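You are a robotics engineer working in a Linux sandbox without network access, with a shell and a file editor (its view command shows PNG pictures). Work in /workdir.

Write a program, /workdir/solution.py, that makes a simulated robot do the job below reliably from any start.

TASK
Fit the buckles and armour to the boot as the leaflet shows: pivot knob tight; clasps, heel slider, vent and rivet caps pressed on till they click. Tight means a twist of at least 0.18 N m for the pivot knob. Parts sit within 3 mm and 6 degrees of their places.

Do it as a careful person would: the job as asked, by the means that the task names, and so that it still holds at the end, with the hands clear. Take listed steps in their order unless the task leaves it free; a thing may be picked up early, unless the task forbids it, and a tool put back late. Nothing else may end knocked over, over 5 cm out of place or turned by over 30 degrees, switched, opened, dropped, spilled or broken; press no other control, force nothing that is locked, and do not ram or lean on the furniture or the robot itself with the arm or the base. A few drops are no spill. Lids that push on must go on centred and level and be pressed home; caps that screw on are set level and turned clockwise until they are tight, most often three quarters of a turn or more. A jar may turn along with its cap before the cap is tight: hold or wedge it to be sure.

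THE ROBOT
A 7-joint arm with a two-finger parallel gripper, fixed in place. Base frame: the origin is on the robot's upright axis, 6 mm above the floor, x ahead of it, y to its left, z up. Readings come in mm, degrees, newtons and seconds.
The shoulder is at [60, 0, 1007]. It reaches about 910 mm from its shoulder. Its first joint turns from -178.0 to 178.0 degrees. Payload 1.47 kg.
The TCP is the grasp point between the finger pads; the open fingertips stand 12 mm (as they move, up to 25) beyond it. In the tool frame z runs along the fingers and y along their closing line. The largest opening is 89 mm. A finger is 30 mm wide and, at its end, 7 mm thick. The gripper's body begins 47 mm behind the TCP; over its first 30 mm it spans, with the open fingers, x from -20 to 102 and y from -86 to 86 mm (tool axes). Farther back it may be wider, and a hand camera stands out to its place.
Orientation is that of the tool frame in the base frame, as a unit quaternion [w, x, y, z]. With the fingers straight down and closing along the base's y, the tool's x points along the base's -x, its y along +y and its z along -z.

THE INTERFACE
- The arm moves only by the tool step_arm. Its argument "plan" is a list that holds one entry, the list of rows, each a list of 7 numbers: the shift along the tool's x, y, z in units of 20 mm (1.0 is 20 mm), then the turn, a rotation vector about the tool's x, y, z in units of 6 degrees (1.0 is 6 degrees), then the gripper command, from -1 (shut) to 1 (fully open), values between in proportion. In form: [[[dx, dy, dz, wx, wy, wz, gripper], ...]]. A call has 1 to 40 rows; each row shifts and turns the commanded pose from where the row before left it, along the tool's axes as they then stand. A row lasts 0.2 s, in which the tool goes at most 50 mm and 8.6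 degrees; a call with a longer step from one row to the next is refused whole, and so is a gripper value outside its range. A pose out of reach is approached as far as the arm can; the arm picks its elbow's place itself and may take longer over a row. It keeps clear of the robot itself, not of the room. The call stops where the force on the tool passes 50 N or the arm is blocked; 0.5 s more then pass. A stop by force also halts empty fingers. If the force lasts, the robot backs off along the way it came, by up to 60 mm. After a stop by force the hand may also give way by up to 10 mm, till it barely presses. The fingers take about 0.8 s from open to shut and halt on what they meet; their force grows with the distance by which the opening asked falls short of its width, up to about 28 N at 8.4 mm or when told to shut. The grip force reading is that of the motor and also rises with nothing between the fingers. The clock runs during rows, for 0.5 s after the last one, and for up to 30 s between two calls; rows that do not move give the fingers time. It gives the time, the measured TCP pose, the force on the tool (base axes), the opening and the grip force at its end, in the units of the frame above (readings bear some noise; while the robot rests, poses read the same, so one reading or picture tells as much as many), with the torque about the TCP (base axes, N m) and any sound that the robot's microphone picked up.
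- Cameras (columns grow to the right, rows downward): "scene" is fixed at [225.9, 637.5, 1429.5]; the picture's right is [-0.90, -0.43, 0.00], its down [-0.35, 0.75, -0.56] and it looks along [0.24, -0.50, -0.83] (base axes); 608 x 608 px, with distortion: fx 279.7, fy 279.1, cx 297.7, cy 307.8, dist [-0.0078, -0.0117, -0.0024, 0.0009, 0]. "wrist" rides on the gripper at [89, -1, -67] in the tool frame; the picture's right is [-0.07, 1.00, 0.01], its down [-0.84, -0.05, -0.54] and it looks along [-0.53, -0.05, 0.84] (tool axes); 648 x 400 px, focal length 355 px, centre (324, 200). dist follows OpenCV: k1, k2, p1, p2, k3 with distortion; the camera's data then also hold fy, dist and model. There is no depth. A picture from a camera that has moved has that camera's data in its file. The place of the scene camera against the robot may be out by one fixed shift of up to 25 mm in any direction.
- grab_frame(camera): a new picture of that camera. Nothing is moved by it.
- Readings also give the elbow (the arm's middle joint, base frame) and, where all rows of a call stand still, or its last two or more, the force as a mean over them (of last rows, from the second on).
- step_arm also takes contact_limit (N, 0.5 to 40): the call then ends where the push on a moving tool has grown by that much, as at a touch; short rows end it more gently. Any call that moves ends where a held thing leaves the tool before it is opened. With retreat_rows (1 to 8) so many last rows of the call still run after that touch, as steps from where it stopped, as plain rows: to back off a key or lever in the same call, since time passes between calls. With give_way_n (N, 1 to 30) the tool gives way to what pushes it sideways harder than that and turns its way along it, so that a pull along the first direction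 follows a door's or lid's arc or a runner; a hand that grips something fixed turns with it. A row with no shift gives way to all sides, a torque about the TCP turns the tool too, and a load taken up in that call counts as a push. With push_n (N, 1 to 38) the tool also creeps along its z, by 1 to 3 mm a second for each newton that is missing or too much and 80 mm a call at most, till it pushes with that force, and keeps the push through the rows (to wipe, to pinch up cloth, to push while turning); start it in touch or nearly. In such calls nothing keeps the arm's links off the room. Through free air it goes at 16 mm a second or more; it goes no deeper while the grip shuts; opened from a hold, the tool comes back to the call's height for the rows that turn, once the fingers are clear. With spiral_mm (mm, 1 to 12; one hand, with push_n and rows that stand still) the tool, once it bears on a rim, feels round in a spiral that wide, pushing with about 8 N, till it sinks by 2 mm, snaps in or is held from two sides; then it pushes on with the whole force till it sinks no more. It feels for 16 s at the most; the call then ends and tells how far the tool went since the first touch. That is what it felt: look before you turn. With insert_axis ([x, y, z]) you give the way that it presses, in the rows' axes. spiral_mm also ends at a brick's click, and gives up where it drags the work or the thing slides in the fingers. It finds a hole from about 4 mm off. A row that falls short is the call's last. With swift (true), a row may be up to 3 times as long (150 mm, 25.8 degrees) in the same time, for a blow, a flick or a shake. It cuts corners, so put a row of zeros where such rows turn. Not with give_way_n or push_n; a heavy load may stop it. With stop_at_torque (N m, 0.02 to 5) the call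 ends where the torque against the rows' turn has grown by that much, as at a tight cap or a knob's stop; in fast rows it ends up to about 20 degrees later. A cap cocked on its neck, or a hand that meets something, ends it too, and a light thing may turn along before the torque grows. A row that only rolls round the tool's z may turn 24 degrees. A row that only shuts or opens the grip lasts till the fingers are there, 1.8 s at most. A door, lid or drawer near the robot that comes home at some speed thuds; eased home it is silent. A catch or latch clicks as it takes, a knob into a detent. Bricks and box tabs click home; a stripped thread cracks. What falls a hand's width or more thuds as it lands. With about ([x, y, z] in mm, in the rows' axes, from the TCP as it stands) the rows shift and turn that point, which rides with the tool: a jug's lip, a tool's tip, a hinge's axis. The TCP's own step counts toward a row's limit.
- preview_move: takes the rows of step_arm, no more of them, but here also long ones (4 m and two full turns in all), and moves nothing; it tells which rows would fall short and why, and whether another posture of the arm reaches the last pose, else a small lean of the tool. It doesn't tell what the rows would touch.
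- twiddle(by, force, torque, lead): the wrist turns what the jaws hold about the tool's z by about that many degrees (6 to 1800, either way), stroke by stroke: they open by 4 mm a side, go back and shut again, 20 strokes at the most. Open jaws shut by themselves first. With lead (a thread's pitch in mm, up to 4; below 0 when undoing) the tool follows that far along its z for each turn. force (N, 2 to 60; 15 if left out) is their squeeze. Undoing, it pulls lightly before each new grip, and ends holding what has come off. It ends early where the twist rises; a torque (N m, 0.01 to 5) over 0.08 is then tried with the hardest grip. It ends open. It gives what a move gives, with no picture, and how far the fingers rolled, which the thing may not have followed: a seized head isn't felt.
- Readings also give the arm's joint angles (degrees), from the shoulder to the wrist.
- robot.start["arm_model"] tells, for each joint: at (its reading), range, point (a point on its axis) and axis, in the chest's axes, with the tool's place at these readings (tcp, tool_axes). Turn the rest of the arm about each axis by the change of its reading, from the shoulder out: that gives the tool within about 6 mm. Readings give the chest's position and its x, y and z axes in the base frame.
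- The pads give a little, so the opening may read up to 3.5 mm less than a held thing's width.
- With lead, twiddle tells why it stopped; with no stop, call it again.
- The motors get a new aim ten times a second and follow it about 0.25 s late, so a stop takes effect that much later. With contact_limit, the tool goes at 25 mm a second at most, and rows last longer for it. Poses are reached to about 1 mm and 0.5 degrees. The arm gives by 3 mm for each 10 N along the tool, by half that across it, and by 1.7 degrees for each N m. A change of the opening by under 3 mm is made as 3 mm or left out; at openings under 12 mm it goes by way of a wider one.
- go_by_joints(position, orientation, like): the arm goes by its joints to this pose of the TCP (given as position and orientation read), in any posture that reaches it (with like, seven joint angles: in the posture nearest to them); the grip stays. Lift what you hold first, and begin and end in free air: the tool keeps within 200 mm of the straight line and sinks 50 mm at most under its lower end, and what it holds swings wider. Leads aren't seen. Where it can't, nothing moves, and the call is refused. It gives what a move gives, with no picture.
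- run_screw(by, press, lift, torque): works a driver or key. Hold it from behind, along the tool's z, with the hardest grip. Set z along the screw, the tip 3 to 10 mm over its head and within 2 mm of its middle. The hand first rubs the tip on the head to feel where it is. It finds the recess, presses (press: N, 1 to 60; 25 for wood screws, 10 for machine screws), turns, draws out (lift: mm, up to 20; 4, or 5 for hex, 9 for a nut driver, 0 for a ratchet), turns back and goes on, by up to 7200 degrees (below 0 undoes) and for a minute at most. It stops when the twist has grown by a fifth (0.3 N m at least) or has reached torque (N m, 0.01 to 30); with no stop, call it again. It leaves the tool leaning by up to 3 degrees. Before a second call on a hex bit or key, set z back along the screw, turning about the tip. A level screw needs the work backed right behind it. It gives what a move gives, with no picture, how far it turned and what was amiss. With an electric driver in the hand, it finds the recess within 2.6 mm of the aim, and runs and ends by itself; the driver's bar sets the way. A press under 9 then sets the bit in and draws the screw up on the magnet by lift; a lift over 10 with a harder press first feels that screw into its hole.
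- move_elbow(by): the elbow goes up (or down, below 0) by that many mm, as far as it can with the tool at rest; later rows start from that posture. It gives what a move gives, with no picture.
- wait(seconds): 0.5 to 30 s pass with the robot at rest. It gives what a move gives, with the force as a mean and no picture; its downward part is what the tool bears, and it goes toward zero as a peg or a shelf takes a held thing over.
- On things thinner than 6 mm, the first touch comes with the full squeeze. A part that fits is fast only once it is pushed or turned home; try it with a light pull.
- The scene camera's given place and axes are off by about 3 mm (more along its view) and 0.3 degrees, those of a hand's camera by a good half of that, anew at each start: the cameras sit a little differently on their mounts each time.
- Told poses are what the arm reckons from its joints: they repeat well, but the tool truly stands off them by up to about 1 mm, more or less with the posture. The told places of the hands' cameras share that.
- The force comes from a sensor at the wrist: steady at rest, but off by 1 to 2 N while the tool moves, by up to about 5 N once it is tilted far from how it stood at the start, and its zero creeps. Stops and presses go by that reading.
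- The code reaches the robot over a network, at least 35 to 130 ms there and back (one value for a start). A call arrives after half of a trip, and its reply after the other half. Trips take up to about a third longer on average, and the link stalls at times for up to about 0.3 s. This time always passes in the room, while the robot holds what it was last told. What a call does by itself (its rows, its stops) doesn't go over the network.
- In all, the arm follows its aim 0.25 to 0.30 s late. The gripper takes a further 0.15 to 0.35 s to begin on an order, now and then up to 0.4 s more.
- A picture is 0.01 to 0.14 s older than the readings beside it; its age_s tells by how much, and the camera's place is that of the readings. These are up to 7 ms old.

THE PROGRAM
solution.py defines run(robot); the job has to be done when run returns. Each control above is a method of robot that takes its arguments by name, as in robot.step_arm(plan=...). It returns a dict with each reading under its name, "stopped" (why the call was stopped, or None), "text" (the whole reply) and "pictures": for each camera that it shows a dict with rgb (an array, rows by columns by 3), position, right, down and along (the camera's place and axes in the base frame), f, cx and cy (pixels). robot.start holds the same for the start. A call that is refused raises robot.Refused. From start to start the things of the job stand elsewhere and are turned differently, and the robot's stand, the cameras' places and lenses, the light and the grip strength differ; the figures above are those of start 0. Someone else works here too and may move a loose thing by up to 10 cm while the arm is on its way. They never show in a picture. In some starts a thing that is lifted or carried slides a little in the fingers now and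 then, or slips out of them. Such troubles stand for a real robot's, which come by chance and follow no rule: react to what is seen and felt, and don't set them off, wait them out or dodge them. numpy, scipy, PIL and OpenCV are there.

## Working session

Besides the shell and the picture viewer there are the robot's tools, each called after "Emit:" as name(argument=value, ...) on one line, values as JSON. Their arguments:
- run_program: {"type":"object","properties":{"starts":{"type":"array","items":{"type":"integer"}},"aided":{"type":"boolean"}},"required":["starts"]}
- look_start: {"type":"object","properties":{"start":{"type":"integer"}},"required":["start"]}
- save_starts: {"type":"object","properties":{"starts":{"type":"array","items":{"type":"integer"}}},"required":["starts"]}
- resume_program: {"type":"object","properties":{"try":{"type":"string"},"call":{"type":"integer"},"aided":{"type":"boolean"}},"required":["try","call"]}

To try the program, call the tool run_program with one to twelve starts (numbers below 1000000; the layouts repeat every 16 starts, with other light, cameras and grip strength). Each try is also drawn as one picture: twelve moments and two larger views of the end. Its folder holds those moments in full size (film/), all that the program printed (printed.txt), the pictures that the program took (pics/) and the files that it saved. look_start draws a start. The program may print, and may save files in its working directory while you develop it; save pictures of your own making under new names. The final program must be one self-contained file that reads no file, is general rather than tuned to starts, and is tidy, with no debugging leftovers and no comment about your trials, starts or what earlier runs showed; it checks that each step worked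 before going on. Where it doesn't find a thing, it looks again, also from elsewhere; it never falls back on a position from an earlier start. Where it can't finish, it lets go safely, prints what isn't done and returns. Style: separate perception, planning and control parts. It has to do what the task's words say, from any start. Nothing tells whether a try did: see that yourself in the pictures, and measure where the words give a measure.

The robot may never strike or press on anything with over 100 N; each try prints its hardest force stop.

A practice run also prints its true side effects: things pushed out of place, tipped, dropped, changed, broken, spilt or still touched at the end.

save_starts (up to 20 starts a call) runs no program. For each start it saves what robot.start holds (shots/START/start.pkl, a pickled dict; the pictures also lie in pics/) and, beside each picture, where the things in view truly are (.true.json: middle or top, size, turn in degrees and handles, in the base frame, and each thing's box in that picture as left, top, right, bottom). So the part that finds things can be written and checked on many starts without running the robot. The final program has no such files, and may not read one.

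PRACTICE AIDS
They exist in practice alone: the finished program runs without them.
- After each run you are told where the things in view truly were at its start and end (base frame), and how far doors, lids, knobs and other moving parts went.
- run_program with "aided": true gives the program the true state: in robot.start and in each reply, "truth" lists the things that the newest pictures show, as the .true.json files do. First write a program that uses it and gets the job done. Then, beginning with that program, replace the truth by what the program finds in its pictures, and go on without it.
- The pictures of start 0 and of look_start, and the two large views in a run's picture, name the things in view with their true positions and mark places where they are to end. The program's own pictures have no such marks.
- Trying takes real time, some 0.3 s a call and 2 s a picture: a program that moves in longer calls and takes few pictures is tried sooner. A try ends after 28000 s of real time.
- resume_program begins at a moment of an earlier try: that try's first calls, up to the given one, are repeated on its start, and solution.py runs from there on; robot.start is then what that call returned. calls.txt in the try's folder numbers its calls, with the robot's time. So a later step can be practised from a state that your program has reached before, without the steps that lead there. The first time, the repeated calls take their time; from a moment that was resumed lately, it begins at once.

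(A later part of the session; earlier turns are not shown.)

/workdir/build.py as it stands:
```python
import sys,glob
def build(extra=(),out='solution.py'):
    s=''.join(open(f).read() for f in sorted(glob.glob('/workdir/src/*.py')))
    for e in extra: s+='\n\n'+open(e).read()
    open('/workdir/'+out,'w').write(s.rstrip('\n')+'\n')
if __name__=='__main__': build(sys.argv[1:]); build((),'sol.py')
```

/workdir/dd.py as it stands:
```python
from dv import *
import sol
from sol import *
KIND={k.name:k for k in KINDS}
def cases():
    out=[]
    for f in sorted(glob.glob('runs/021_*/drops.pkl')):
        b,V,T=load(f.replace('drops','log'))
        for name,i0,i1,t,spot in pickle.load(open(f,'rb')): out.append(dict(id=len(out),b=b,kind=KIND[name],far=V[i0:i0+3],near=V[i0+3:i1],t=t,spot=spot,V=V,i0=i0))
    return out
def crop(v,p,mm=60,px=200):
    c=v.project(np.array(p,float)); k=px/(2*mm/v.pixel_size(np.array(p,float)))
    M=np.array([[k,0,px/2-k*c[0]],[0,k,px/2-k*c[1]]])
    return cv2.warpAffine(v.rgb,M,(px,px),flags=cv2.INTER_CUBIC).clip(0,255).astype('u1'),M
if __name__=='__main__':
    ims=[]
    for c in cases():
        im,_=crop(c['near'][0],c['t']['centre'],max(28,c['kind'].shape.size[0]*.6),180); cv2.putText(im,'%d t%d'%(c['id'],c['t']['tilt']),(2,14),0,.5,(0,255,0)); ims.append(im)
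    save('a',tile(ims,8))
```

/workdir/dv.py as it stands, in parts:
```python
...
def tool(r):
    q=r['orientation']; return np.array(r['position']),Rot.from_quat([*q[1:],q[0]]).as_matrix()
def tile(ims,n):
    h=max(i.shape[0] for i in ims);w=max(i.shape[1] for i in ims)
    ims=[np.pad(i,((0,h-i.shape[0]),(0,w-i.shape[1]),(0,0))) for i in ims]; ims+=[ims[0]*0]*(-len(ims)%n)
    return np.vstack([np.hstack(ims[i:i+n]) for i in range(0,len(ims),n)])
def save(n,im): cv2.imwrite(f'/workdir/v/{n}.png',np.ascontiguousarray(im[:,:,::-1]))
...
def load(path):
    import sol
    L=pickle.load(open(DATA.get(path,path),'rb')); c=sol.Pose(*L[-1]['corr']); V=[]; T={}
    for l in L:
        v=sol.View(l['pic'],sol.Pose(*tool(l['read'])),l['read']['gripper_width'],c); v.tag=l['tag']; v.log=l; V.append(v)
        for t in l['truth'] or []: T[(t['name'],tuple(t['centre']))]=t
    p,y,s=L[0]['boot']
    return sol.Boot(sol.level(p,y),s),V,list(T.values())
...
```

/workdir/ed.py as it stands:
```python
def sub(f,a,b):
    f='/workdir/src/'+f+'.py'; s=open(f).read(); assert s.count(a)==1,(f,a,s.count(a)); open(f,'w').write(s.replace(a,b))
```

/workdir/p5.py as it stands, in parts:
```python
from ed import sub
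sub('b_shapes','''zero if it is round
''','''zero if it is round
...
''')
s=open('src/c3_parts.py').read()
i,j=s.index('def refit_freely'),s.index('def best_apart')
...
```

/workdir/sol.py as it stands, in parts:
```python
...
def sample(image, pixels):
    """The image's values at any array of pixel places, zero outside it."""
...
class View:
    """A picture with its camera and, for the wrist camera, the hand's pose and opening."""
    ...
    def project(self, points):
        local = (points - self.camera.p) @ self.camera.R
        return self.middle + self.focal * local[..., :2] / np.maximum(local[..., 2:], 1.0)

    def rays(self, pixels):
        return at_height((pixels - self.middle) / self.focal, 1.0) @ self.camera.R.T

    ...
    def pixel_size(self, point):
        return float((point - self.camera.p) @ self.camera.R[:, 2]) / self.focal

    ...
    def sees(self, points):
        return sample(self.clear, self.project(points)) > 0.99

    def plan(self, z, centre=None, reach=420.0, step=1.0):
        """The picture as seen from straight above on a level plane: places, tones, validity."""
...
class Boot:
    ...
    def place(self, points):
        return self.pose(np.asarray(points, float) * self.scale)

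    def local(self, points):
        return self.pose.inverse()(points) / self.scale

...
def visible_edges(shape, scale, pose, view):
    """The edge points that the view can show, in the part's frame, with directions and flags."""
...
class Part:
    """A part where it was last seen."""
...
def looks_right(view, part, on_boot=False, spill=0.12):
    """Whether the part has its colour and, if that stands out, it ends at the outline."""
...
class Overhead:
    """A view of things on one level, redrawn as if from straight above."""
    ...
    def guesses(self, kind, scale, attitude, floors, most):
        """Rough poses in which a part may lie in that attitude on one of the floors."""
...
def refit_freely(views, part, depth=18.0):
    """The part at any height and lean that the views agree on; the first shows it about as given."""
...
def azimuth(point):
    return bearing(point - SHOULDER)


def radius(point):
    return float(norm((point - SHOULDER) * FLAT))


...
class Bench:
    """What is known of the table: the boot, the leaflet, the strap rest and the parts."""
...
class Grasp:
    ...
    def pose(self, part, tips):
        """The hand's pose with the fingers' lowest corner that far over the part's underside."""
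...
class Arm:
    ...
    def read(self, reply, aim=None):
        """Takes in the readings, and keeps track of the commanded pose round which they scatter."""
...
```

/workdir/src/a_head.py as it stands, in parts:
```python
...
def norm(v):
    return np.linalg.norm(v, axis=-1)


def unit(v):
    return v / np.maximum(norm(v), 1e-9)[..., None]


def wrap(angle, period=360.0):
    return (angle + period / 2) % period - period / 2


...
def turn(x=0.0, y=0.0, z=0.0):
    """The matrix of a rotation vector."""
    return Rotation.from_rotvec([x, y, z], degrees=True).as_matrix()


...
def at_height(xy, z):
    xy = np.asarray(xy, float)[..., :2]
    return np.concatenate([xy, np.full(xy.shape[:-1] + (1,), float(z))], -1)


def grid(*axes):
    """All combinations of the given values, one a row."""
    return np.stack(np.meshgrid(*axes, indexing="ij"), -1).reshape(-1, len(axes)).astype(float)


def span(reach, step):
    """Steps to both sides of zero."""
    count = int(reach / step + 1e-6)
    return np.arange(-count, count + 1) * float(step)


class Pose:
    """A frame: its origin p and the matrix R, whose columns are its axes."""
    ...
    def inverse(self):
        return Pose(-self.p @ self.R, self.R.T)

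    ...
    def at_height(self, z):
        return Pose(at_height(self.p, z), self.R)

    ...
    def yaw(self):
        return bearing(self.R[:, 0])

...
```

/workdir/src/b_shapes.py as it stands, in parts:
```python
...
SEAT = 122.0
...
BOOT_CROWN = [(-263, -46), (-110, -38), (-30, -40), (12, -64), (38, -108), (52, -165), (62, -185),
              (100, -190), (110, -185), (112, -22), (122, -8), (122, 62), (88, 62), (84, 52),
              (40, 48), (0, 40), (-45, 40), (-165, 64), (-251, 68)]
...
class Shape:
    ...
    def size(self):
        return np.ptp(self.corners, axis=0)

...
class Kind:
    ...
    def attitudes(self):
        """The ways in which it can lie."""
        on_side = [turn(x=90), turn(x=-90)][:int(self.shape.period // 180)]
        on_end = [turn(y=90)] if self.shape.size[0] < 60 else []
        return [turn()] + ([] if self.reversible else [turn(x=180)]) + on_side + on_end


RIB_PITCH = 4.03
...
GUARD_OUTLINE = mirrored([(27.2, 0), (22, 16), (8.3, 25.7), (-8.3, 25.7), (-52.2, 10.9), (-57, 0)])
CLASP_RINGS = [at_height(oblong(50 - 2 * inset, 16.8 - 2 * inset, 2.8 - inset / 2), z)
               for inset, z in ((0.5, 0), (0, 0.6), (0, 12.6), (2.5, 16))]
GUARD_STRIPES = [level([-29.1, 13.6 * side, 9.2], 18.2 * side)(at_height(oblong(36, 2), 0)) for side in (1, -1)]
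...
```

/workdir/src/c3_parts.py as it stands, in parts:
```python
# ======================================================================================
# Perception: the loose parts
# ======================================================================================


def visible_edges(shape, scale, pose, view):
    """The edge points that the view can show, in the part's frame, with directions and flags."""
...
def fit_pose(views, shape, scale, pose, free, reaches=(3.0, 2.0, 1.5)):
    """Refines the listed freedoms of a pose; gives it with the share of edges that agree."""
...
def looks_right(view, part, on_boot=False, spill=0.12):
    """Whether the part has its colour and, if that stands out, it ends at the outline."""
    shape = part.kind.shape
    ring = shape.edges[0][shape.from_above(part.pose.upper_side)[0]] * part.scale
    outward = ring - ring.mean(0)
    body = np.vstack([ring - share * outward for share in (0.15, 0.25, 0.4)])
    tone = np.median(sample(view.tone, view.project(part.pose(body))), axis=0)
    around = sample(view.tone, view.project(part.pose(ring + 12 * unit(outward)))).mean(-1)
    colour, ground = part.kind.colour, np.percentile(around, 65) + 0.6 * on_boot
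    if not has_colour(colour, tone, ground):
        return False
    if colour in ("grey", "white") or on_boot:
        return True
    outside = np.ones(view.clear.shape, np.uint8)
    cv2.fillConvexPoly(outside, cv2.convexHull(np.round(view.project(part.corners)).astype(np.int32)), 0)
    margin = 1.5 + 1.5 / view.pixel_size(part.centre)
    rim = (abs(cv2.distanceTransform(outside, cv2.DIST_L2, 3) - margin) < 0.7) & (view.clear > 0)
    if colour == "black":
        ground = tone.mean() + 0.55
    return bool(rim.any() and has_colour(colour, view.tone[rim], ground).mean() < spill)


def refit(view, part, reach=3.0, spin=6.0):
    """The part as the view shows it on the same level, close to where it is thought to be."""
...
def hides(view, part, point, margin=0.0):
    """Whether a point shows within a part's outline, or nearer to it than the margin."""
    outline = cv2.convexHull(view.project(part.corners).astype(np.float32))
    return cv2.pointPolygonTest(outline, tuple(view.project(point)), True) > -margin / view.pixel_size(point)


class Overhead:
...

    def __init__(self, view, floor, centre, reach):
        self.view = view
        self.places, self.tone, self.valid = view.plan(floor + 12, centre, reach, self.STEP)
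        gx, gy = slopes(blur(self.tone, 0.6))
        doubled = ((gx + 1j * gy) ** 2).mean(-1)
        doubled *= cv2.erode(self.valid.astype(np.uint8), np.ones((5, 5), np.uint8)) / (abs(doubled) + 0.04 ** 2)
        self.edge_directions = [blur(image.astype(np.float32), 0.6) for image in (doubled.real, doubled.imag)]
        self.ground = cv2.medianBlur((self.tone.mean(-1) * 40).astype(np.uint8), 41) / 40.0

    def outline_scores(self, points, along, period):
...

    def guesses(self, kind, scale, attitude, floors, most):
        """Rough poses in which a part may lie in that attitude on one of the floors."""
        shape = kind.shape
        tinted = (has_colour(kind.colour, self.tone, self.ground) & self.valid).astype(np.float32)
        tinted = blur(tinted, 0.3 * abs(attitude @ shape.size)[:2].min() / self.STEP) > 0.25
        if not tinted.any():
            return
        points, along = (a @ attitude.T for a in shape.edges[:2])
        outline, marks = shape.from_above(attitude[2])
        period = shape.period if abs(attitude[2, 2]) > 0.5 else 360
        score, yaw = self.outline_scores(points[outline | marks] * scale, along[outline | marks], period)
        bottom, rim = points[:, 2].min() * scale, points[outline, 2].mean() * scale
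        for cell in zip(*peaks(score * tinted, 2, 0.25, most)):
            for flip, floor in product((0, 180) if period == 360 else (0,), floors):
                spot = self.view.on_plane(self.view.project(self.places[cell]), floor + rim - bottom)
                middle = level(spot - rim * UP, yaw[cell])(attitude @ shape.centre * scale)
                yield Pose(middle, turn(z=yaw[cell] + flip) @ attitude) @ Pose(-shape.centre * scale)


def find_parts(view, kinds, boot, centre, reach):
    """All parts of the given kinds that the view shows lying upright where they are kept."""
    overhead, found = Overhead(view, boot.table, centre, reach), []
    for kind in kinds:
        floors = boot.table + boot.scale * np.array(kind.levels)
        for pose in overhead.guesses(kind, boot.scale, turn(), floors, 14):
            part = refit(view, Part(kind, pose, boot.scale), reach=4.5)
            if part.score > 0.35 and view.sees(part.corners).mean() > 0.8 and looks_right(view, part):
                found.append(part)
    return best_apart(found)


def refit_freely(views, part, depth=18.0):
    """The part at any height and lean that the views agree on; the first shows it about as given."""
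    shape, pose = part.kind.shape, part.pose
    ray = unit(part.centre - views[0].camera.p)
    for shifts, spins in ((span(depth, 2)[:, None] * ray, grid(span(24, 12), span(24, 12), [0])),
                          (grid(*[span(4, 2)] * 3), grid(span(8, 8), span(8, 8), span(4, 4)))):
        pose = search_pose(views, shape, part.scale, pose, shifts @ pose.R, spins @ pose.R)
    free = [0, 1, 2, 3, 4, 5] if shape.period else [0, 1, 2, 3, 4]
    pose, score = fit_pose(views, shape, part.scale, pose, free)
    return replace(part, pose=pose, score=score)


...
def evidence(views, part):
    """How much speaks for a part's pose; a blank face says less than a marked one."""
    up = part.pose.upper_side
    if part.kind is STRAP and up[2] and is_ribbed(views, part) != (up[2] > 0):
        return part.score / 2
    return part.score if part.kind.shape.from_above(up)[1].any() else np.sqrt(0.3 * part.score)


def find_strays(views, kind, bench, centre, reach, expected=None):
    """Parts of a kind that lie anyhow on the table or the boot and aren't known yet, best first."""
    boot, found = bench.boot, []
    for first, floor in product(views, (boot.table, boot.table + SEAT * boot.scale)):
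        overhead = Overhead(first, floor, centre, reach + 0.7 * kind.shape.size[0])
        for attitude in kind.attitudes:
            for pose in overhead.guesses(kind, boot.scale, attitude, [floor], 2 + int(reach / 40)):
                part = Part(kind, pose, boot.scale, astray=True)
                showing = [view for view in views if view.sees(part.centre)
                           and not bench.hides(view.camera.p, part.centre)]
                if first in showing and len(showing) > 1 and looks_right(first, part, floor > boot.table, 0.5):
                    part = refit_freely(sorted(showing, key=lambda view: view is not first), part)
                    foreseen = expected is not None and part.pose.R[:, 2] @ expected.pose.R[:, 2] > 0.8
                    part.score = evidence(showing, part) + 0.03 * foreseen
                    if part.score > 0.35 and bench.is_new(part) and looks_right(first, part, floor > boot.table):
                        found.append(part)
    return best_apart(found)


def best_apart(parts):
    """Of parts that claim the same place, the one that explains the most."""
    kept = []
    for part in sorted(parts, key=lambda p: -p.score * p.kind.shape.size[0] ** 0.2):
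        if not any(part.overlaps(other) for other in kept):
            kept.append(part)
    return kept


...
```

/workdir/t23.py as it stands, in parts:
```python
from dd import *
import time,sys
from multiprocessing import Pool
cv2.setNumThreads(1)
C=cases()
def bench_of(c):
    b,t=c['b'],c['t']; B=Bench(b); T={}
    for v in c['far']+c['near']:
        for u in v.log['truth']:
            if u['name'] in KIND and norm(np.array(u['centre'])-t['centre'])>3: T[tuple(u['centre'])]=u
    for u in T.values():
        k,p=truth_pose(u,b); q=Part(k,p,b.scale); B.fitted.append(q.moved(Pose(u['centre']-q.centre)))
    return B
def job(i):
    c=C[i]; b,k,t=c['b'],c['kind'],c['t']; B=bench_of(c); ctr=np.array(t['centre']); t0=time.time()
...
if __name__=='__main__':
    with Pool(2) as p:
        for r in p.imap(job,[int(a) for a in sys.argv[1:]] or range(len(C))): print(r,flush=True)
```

```bash
cd /workdir && cat > p6.py <<'EOF'
from ed import sub
sub('c3_parts','''    wave = np.hanning(len(xs)) * np.exp(2j * np.pi * xs / RIB_PITCH)
    profiles = [sample(view.tone, view.project(face)).reshape(len(xs), -1).mean(1) for view in views]
    return max(abs(((profile - profile.mean()) * wave).mean()) for profile in profiles) > 0.0013
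''','''    pitches = RIB_PITCH / np.array([1.0, 0.65, 0.75, 0.82, 1.18, 1.3])
    profiles = np.array([sample(view.tone, view.project(face)).reshape(len(xs), -1).mean(1) for view in views])
    profiles = (profiles - profiles.mean(1, keepdims=True)) * np.hanning(len(xs)) / len(xs)
    ripples = abs(profiles @ np.exp(2j * np.pi * xs[:, None] / pitches))
    return bool((ripples[:, 0] > 2.5 * ripples[:, 1:].mean(1) + 0.0006).any())
''')
sub('c3_parts','''    for shifts, spins in ((span(depth, 2)[:, None] * ray, grid(span(24, 12), span(24, 12), [0])),
                          (grid(*[span(4, 2)] * 3), grid(span(8, 8), span(8, 8), span(4, 4)))):
''','''    for shifts, spins in ((span(depth, 2)[:, None] * ray, grid(span(24, 12), span(24, 12), [0])),
                          (grid(*[span(4, 2)] * 3), np.vstack([[0, 0, 0], np.diag([8, 8, 4]), -np.diag([8, 8, 4])]))):
''')
EOF
python3 p6.py; python3 build.py; python3 - <<'EOF'
from dd import *
for c in cases():
    d={k:v for k,v in c.items() if k not in('V','kind','far','near')}; d['kind']=c['kind'].name
    for k in ('far','near'): d[k]=[(v.log,v.told.inverse()@v.camera) for v in c[k]]
    pickle.dump(d,open('/workdir/v/case%d.pkl'%c['id'],'wb'))
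EOF
cat >> dd.py <<'EOF'
def case(i):
    c=pickle.load(open('/workdir/v/case%d.pkl'%i,'rb')); c['kind']=KIND[c['kind']]
    for k in ('far','near'):
        V=[]
        for l,corr in c[k]: v=View(l['pic'],Pose(*tool(l['read'])),l['read']['gripper_width'],corr); v.log=l; V.append(v)
        c[k]=V
    return c
EOF
sed -i 's/^C=cases()//; s/c=C\[i\]/c=case(i)/; s/range(len(C))/range(38)/' t23.py; OMP_NUM_THREADS=1 timeout 550 python3 t23.py 0 1 11 12 13 $(seq 19 37)
```

```text
0 strap t0 20+7s far [.80 t5 d1] [.70 t3 d182] [.38 t73 d172] near [.74 t7 d0]
1 strap t9 19+7s far [.83 t7 d0] near [.79 t6 d1] [.39 t80 d72]
11 strap t0 16+7s far [.40 t66 d129] [.38 t89 d118] near [.79 t3 d1]
12 strap t31 18+5s far [.82 t28 d0B] [.35 t58 d194] near [.84 t28 d1B] [.36 t90 d118]
13 strap t90 17+7s far [.41 t136 d3] near [.42 t89 d8]
19 strap t180 17+7s far [.71 t177 d1] near [.55 t177 d0] [.35 t87 d119]
20 strap t166 16+7s far [.86 t166 d0] near [.79 t166 d0]
21 strap t171 17+8s far [.78 t170 d2] [.36 t166 d45] near [.67 t171 d1]
22 frame t0 9+4s far  near [.76 t0 d2]
23 clasp t0 7+3s far [.77 t2 d2] [.51 t88 d308] near [.71 t4 d1] [.35 t120 d41]
24 clasp t0 9+2s far [.62 t0 d1B] [.37 t87 d208] near [.58 t1 d1B]
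25 e pad t168 2+1s far  near [.60 t17 d0]
26 guard t27 14+6s far [.78 t26 d0B] near [.63 t26 d0B]
27  knob t10 4+1s far [.82 t9 d1B] [.35 t79 d211B] near 
28  vent t0 4+2s far  near 
29 toe  t0 5+2s far [.87 t1 d0] near [.85 t1 d0]
30 strap t132 20+5s far [.36 t84 d127] [.36 t83 d113] near [.44 t167 d8]
31 strap t180 20+6s far [.44 t176 d344] [.38 t82 d133] [.35 t98 d156] near [.36 t76 d102]
32 strap t0 15+7s far [.84 t5 d3] [.39 t89 d76] [.36 t70 d112] near [.69 t11 d1]
33 frame t0 16+5s far [.83 t0 d0] near [.85 t1 d0]
34 frame t161 12+3s far [.65 t161 d0B] near [.65 t161 d0B]
35 frame t20 11+3s far [.45 t26 d0B] near [.64 t18 d0B]
36 clasp t90 7+3s far [.59 t2 d104] [.46 t172 d1] [.41 t93 d65] near [.53 t3 d48] [.43 t167 d2] [.40 t89 d28]
37  knob t154 4+1s far  near [.55 t154 d1B]
```

```bash
cd /workdir && cat > t24.py <<'EOF'
from t23 import *
def overlay(v,p,mm=32,px=300):
    im,M=crop(v,p.centre,mm,px); pts=visible_edges(p.kind.shape,p.scale,p.pose,v)[0]
    for q in v.project(p.pose(pts))@M[:,:2].T+M[:,2]: cv2.circle(im,tuple(np.round(q).astype(int)),1,(0,255,0),-1)
    return im
if __name__=='__main__':
  ims=[]
  for i in map(int,sys.argv[1:]):
    c=case(i); b,k=c['b'],c['kind']; ctr=np.array(c['t']['centre']); views=c['near']; floor=b.table+(SEAT*b.scale if ctr[2]>b.table+80 else 0)
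    for att in k.attitudes[:3]:
        P=[refit_freely(views[i:]+views[:i],Part(k,g,b.scale)) for i,v in enumerate(views) for g in Overhead(v,floor,ctr,70).guesses(k,b.scale,att,[floor],3)]
        P=sorted([p for p in P if norm(p.centre-ctr)<10],key=lambda p:-p.score)
        print(i,['%.2f t%d d%.1f %s'%(p.score,p.pose.tilt,norm(p.centre-ctr),''.join('FT'[looks_right(v,p,floor>b.table)] for v in views)) for p in P[:4]])
        if P and P[0].score>.3: ims+=[overlay(v,P[0],px=240) for v in views]
  save('a',tile(ims,6))
EOF
python3 t24.py 36 4 27
```

```text
36 []
36 ['0.61 t166 d2.4 TTT', '0.61 t166 d2.4 TTT', '0.60 t165 d2.2 TTT']
36 ['0.50 t75 d2.6 TTT', '0.50 t74 d2.7 TTT', '0.49 t105 d2.9 TTT', '0.49 t76 d2.4 TTT']
4 ['0.04 t26 d3.1 TTT', '0.04 t32 d5.0 TTT', '0.03 t25 d5.3 TTT']
4 ['0.67 t169 d2.5 TTT', '0.66 t169 d2.5 TTT', '0.66 t169 d2.5 TTT', '0.47 t169 d6.5 TTT']
4 ['0.44 t102 d1.4 TTT', '0.42 t121 d2.6 TTT', '0.39 t79 d5.9 TTT', '0.37 t78 d3.4 TTT']
27 ['0.62 t6 d1.0 TTT']
27 ['0.04 t171 d4.4 TTT']
27 ['0.24 t90 d4.3 TFF', '0.22 t90 d5.4 TFT', '0.20 t94 d8.4 TFT', '0.19 t90 d8.2 TFT']
```

View /workdir/v/a.png

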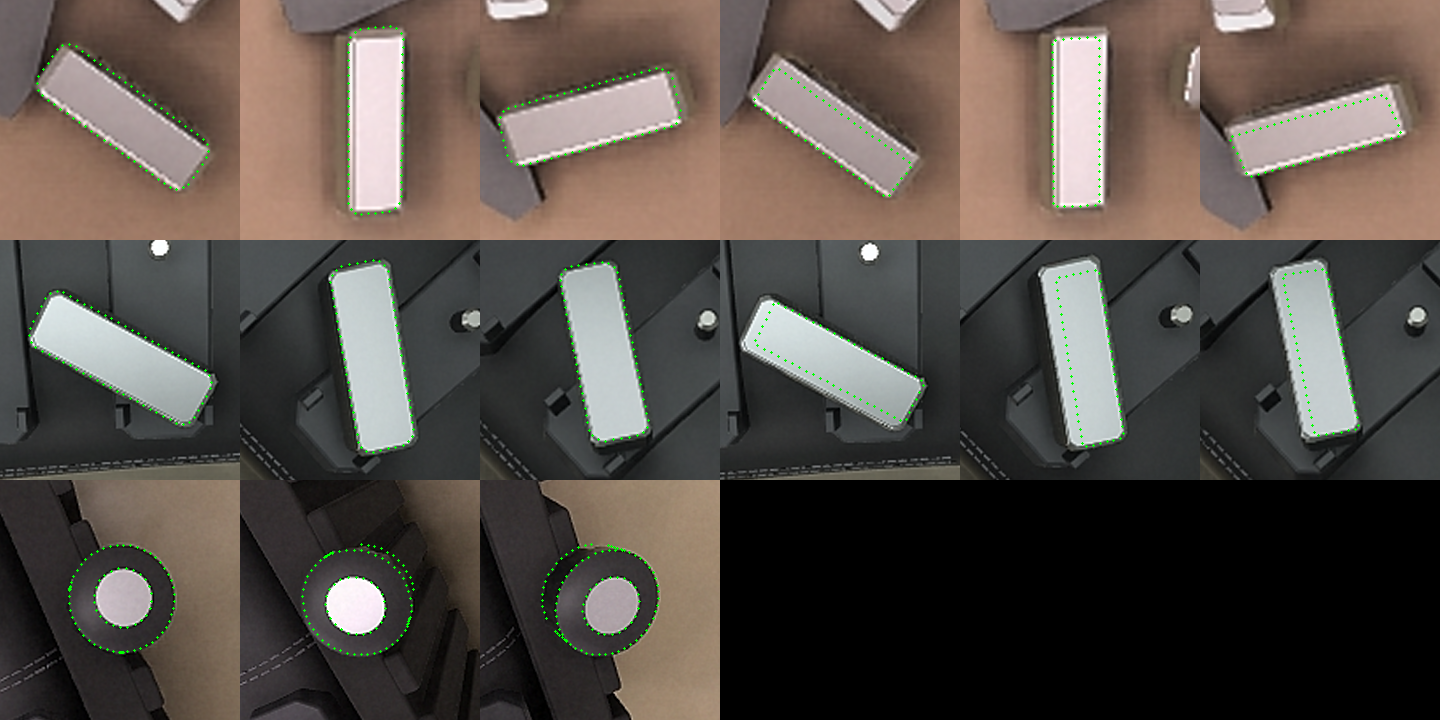

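```bash
cd /workdir && cat > p7.py <<'EOF'
from ed import sub
sub('b_shapes','2.8 - inset / 2','2.3 - inset / 3')
sub('b_shapes','((0.5, 0), (0, 0.6), (0, 12.6), (2.5, 16))','((0.9, 0), (0, 0.2), (0, 13.3), (2.5, 16))')
sub('c3_parts','''    def __init__(self, view, floor, centre, reach):
        self.view = view
        self.places, self.tone, self.valid = view.plan(floor + 12, centre, reach, self.STEP)
''','''    def __init__(self, view, boot, centre, reach, on_boot=False):
        self.view, self.scale, self.on_boot = view, boot.scale, on_boot
        self.floor = boot.table + on_boot * SEAT * boot.scale
        self.places, self.tone, self.valid = view.plan(self.floor + 12, centre, reach, self.STEP)
''')
sub('c3_parts','''41) / 40.0
''','''41) / 40.0 + on_boot * BOOT_SHADE
''')
sub('c3_parts','+ 0.6 * on_boot','+ on_boot * BOOT_SHADE')
sub('c3_parts','''# ======================================================================================


def visible_edges''','''# ======================================================================================

BOOT_SHADE = 0.6    # by this much the boot's tone is darker than the table's


def visible_edges''')
sub('c3_parts','''    def guesses(self, kind, scale, attitude, floors, most):
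        """Rough poses in which a part may lie in that attitude on one of the floors."""
        shape = kind.shape
''','''    def guesses(self, kind, attitude, levels, most):
        """Parts that may lie here in that attitude, on one of the levels over the floor."""
        shape, scale = kind.shape, self.scale
''')
sub('c3_parts','''else (0,), floors):''','''else (0,), self.floor + np.array(levels) * scale):''')
sub('c3_parts','''                yield Pose(middle, turn(z=yaw[cell] + flip) @ attitude) @ Pose(-shape.centre * scale)
''','''                pose = Pose(middle, turn(z=yaw[cell] + flip) @ attitude) @ Pose(-shape.centre * scale)
                yield Part(kind, pose, scale)
''')
sub('c3_parts','''Overhead(view, boot.table, centre, reach), []
    for kind in kinds:
        floors = boot.table + boot.scale * np.array(kind.levels)
        for pose in overhead.guesses(kind, boot.scale, turn(), floors, 14):
            part = refit(view, Part(kind, pose, boot.scale), reach=4.5)
''','''Overhead(view, boot, centre, reach), []
    for kind in kinds:
        for guess in overhead.guesses(kind, turn(), kind.levels, 14):
            part = refit(view, guess, reach=4.5)
''')
sub('c3_parts','''    pose, score = fit_pose(views, shape, part.scale, pose, free)
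    return replace(part, pose=pose, score=score)
''','''    pose, score = fit_pose(views, shape, part.scale, pose, free)
    return replace(part, pose=pose, score=score, astray=True)
''')
s=open('src/c3_parts.py').read()
i,j=s.index('def find_strays'),s.index('def best_apart')
s=s[:i]+'''def find_strays(views, kind, bench, centre, reach):
    """Every way in which the views may show a part of this kind on the table or the boot."""
    for first, on_boot in product(views, (False, True)):
        overhead = Overhead(first, bench.boot, centre, reach + 0.7 * kind.shape.size[0], on_boot)
        for attitude in kind.attitudes:
            for guess in overhead.guesses(kind, attitude, [0.0], 2 + int(reach / 40)):
                showing = [view for view in sorted(views, key=lambda view: view is not first)
                           if view.sees(guess.centre) and not bench.hides(view.camera.p, guess.centre)]
                if first in showing and len(showing) > 1 and looks_right(first, guess, on_boot, 0.5):
                    part = refit_freely(showing, guess)
                    part.score = evidence(showing, part)
                    if part.score > 0.35 and looks_right(first, part, on_boot):
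                        yield part


'''+s[j:]
open('src/c3_parts.py','w').write(s)
EOF
python3 p7.py; python3 build.py; sed -i 's/^def job/def find_strays(v,k,B,c,r): return best_apart([p for p in sol.find_strays(v,k,B,c,r) if B.is_new(p) and norm((p.centre-c)*FLAT)<r*1.3])\ndef job/' t23.py;  OMP_NUM_THREADS=1 timeout 550 python3 t23.py 4 6 7 10 12 16 17 23 24 26 27 36 37
```

```text
4 clasp t180 9+2s far [.56 t11 d195] [.52 t15 d207] [.47 t178 d1B] near [.51 t177 d1B]
6 guard t28 14+7s far [.80 t27 d1B] near [.83 t26 d1B]
7  knob t2 3+1s far [.72 t0 d0B] near [.76 t3 d0B]
10 t cap t0 3+2s far [.48 t1 d1] near [.49 t1 d0]
12 strap t31 18+6s far [.82 t28 d0B] [.35 t58 d194] near [.84 t28 d1B]
16 clasp t90 9+3s far [.41 t106 d180] [.39 t162 d73] [.38 t153 d62] near [.46 t96 d2] [.39 t77 d22] [.36 t105 d135B]
17 clasp t167 8+3s far [.44 t166 d0B] [.38 t98 d39B] [.37 t116 d48B] near [.41 t167 d1B]
23 clasp t0 8+3s far [.77 t2 d2] [.36 t101 d291B] near [.70 t4 d1]
24 clasp t0 9+2s far [.63 t0 d1B] [.36 t105 d28B] near [.58 t1 d1B]
26 guard t27 17+8s far [.78 t26 d0B] near [.63 t26 d0B]
27  knob t10 4+2s far [.82 t9 d1B] [.35 t79 d211B] near [.73 t9 d0B]
36 clasp t90 7+3s far [.59 t2 d104] [.47 t175 d0] [.45 t112 d197B] near [.54 t4 d48] [.49 t170 d2]
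37  knob t154 4+2s far [.44 t154 d1B] near [.41 t170 d1B]
```

```bash
cd /workdir && cat > t25.py <<'EOF'
from dd import *
import sys
ims=[]
b,V,T=load('runs/009_start11/log.pkl')
t=[t for t in T if t['name']=='air vent'][0]; print(b.local(np.array(t['centre'])),wrap(t['yaw']+90-b.pose.yaw,180),b.scale,radius(np.array(t['centre'])),wrap(azimuth(np.array(t['centre']))-b.pose.yaw))
c=np.array(t['centre']); B=Bench(b)
W=[v for v in V if v.sees(c) and not B.hides(v.camera.p,c)]; W.sort(key=lambda v:v.pixel_size(c))
save('a',tile([crop(v,c,70,330)[0] for v in W[:4]],4))
EOF
python3 t25.py
```

```text
[127.06 -29.81   6.78] 82.86527549486794 1.0836542414048853 590.7351352340573 61.78390516882217
```

View /workdir/v/a.png

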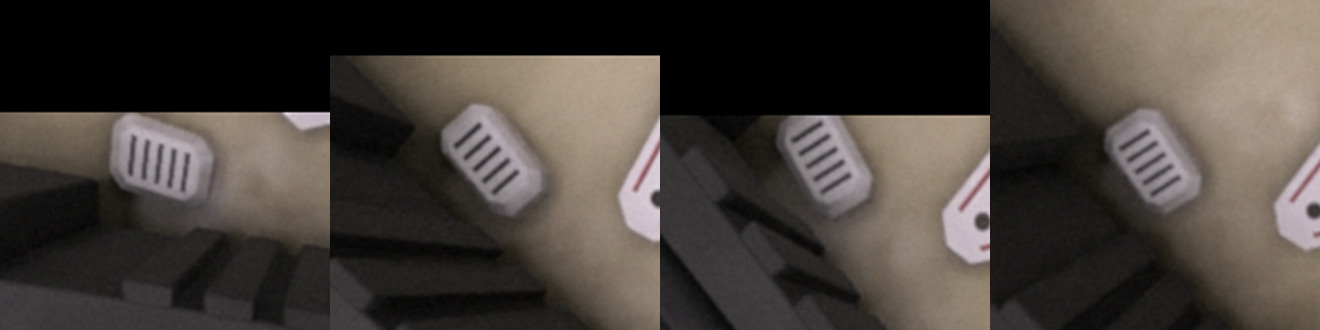

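```bash
cd /workdir && cat >> t25.py <<'EOF'
ims=[]
W=[v for v in V if v.sees(b.place([120,-20,50])) and b.local(v.camera.p)[0]>112]
for v in W: print(b.local(v.camera.p).round(),end=' ')
for v in W[:8]:
    im,M=crop(v,b.place([120,-20,50]),75,380); im=(255*(im/255.)**.55).astype('u1')
    for z,col in ((0,(0,255,0)),(119,(255,0,0))):
        q=v.project(b.place(at_height(BOOT_CROWN[8:13],z)))@M[:,:2].T+M[:,2]; cv2.polylines(im,[np.round(q).astype(np.int32)],False,col,1)
    ims.append(im)
save('a',tile(ims,4))
EOF
python3 t25.py
```

```text
[127.06 -29.81   6.78] 82.86527549486794 1.0836542414048853 590.7351352340573 61.78390516882217
[149. -92. 282.] [ 238. -132.  344.] [216.  -9. 352.] [199. 119. 354.] [133.  -2. 294.] [ 367. -104.  302.] [116.  61. 301.] [ 191. -152.  281.] [204. -61. 280.] [ 250. -120.  288.] [136.  -3. 280.] [147.  55. 289.] [ 323. -133.  288.] [ 286. -154.  280.] 
```

View /workdir/v/a.png

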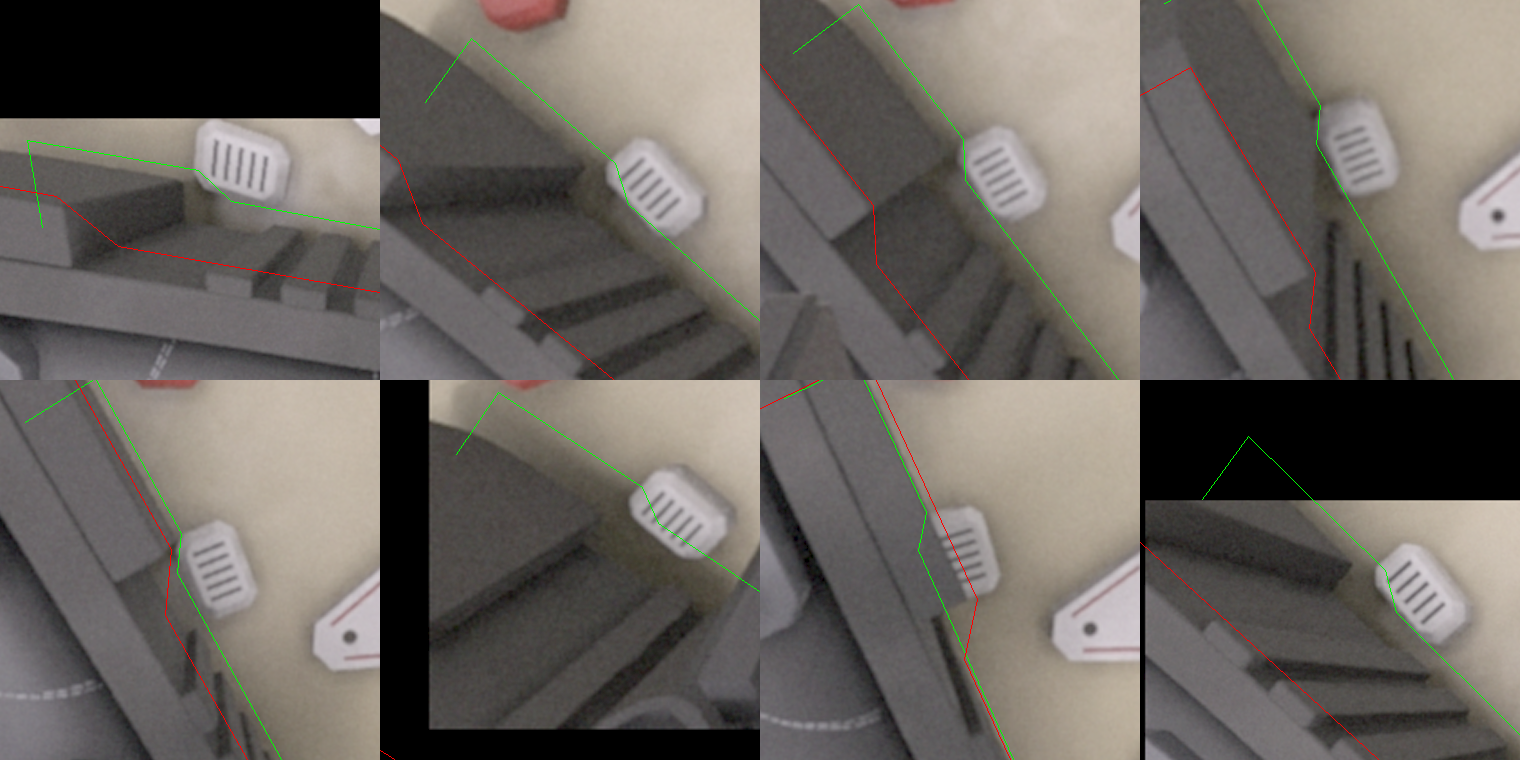

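```bash
cd /workdir && cat >> t25.py <<'EOF'
def tri(d):
    A=np.zeros((3,3)); y=np.zeros(3); L=[]
    for i,(u,w) in d.items():
        v=W[i]; M=crop(v,b.place([120,-20,50]),75,380)[1]; px=(np.array([u%380,w%380])-M[:,2])/M[0,0]; r=unit(v.rays(px)); Q=np.eye(3)-np.outer(r,r); A+=Q; y+=Q@v.camera.p; L.append((Q,v.camera.p))
    p=np.linalg.solve(A,y); return b.local(p).round(1),max(norm(Q@(p-o)) for Q,o in L).round(1)
print()
print('heel low',tri({0:(183,182),1:(583,168),2:(950,160),5:(598,519),7:(1352,566)}))
print('heel top',tri({0:(66,207),2:(868,210),3:(1311,272),4:(172,548)}))
print('inner top',tri({0:(73,265),2:(832,241),3:(1268,296),4:(117,583)}))
print('lug low',tri({0:(303,231),1:(668,281),5:(692,608)}))
print('lug top',tri({0:(253,277),1:(527,317),2:(905,306),7:(1245,648)}))
EOF
python3 t25.py | tail -5
```

```text
heel low (array([119.8, -10. ,  24.7]), np.float64(1.7))
heel top (array([120.4,  -8.4, 117.3]), np.float64(2.1))
inner top (array([105.2,  -8.9, 116.8]), np.float64(0.7))
lug low (array([107.4, -58.5,  22.4]), np.float64(1.4))
lug top (array([ 99.3, -46. ,  94.7]), np.float64(8.0))
```

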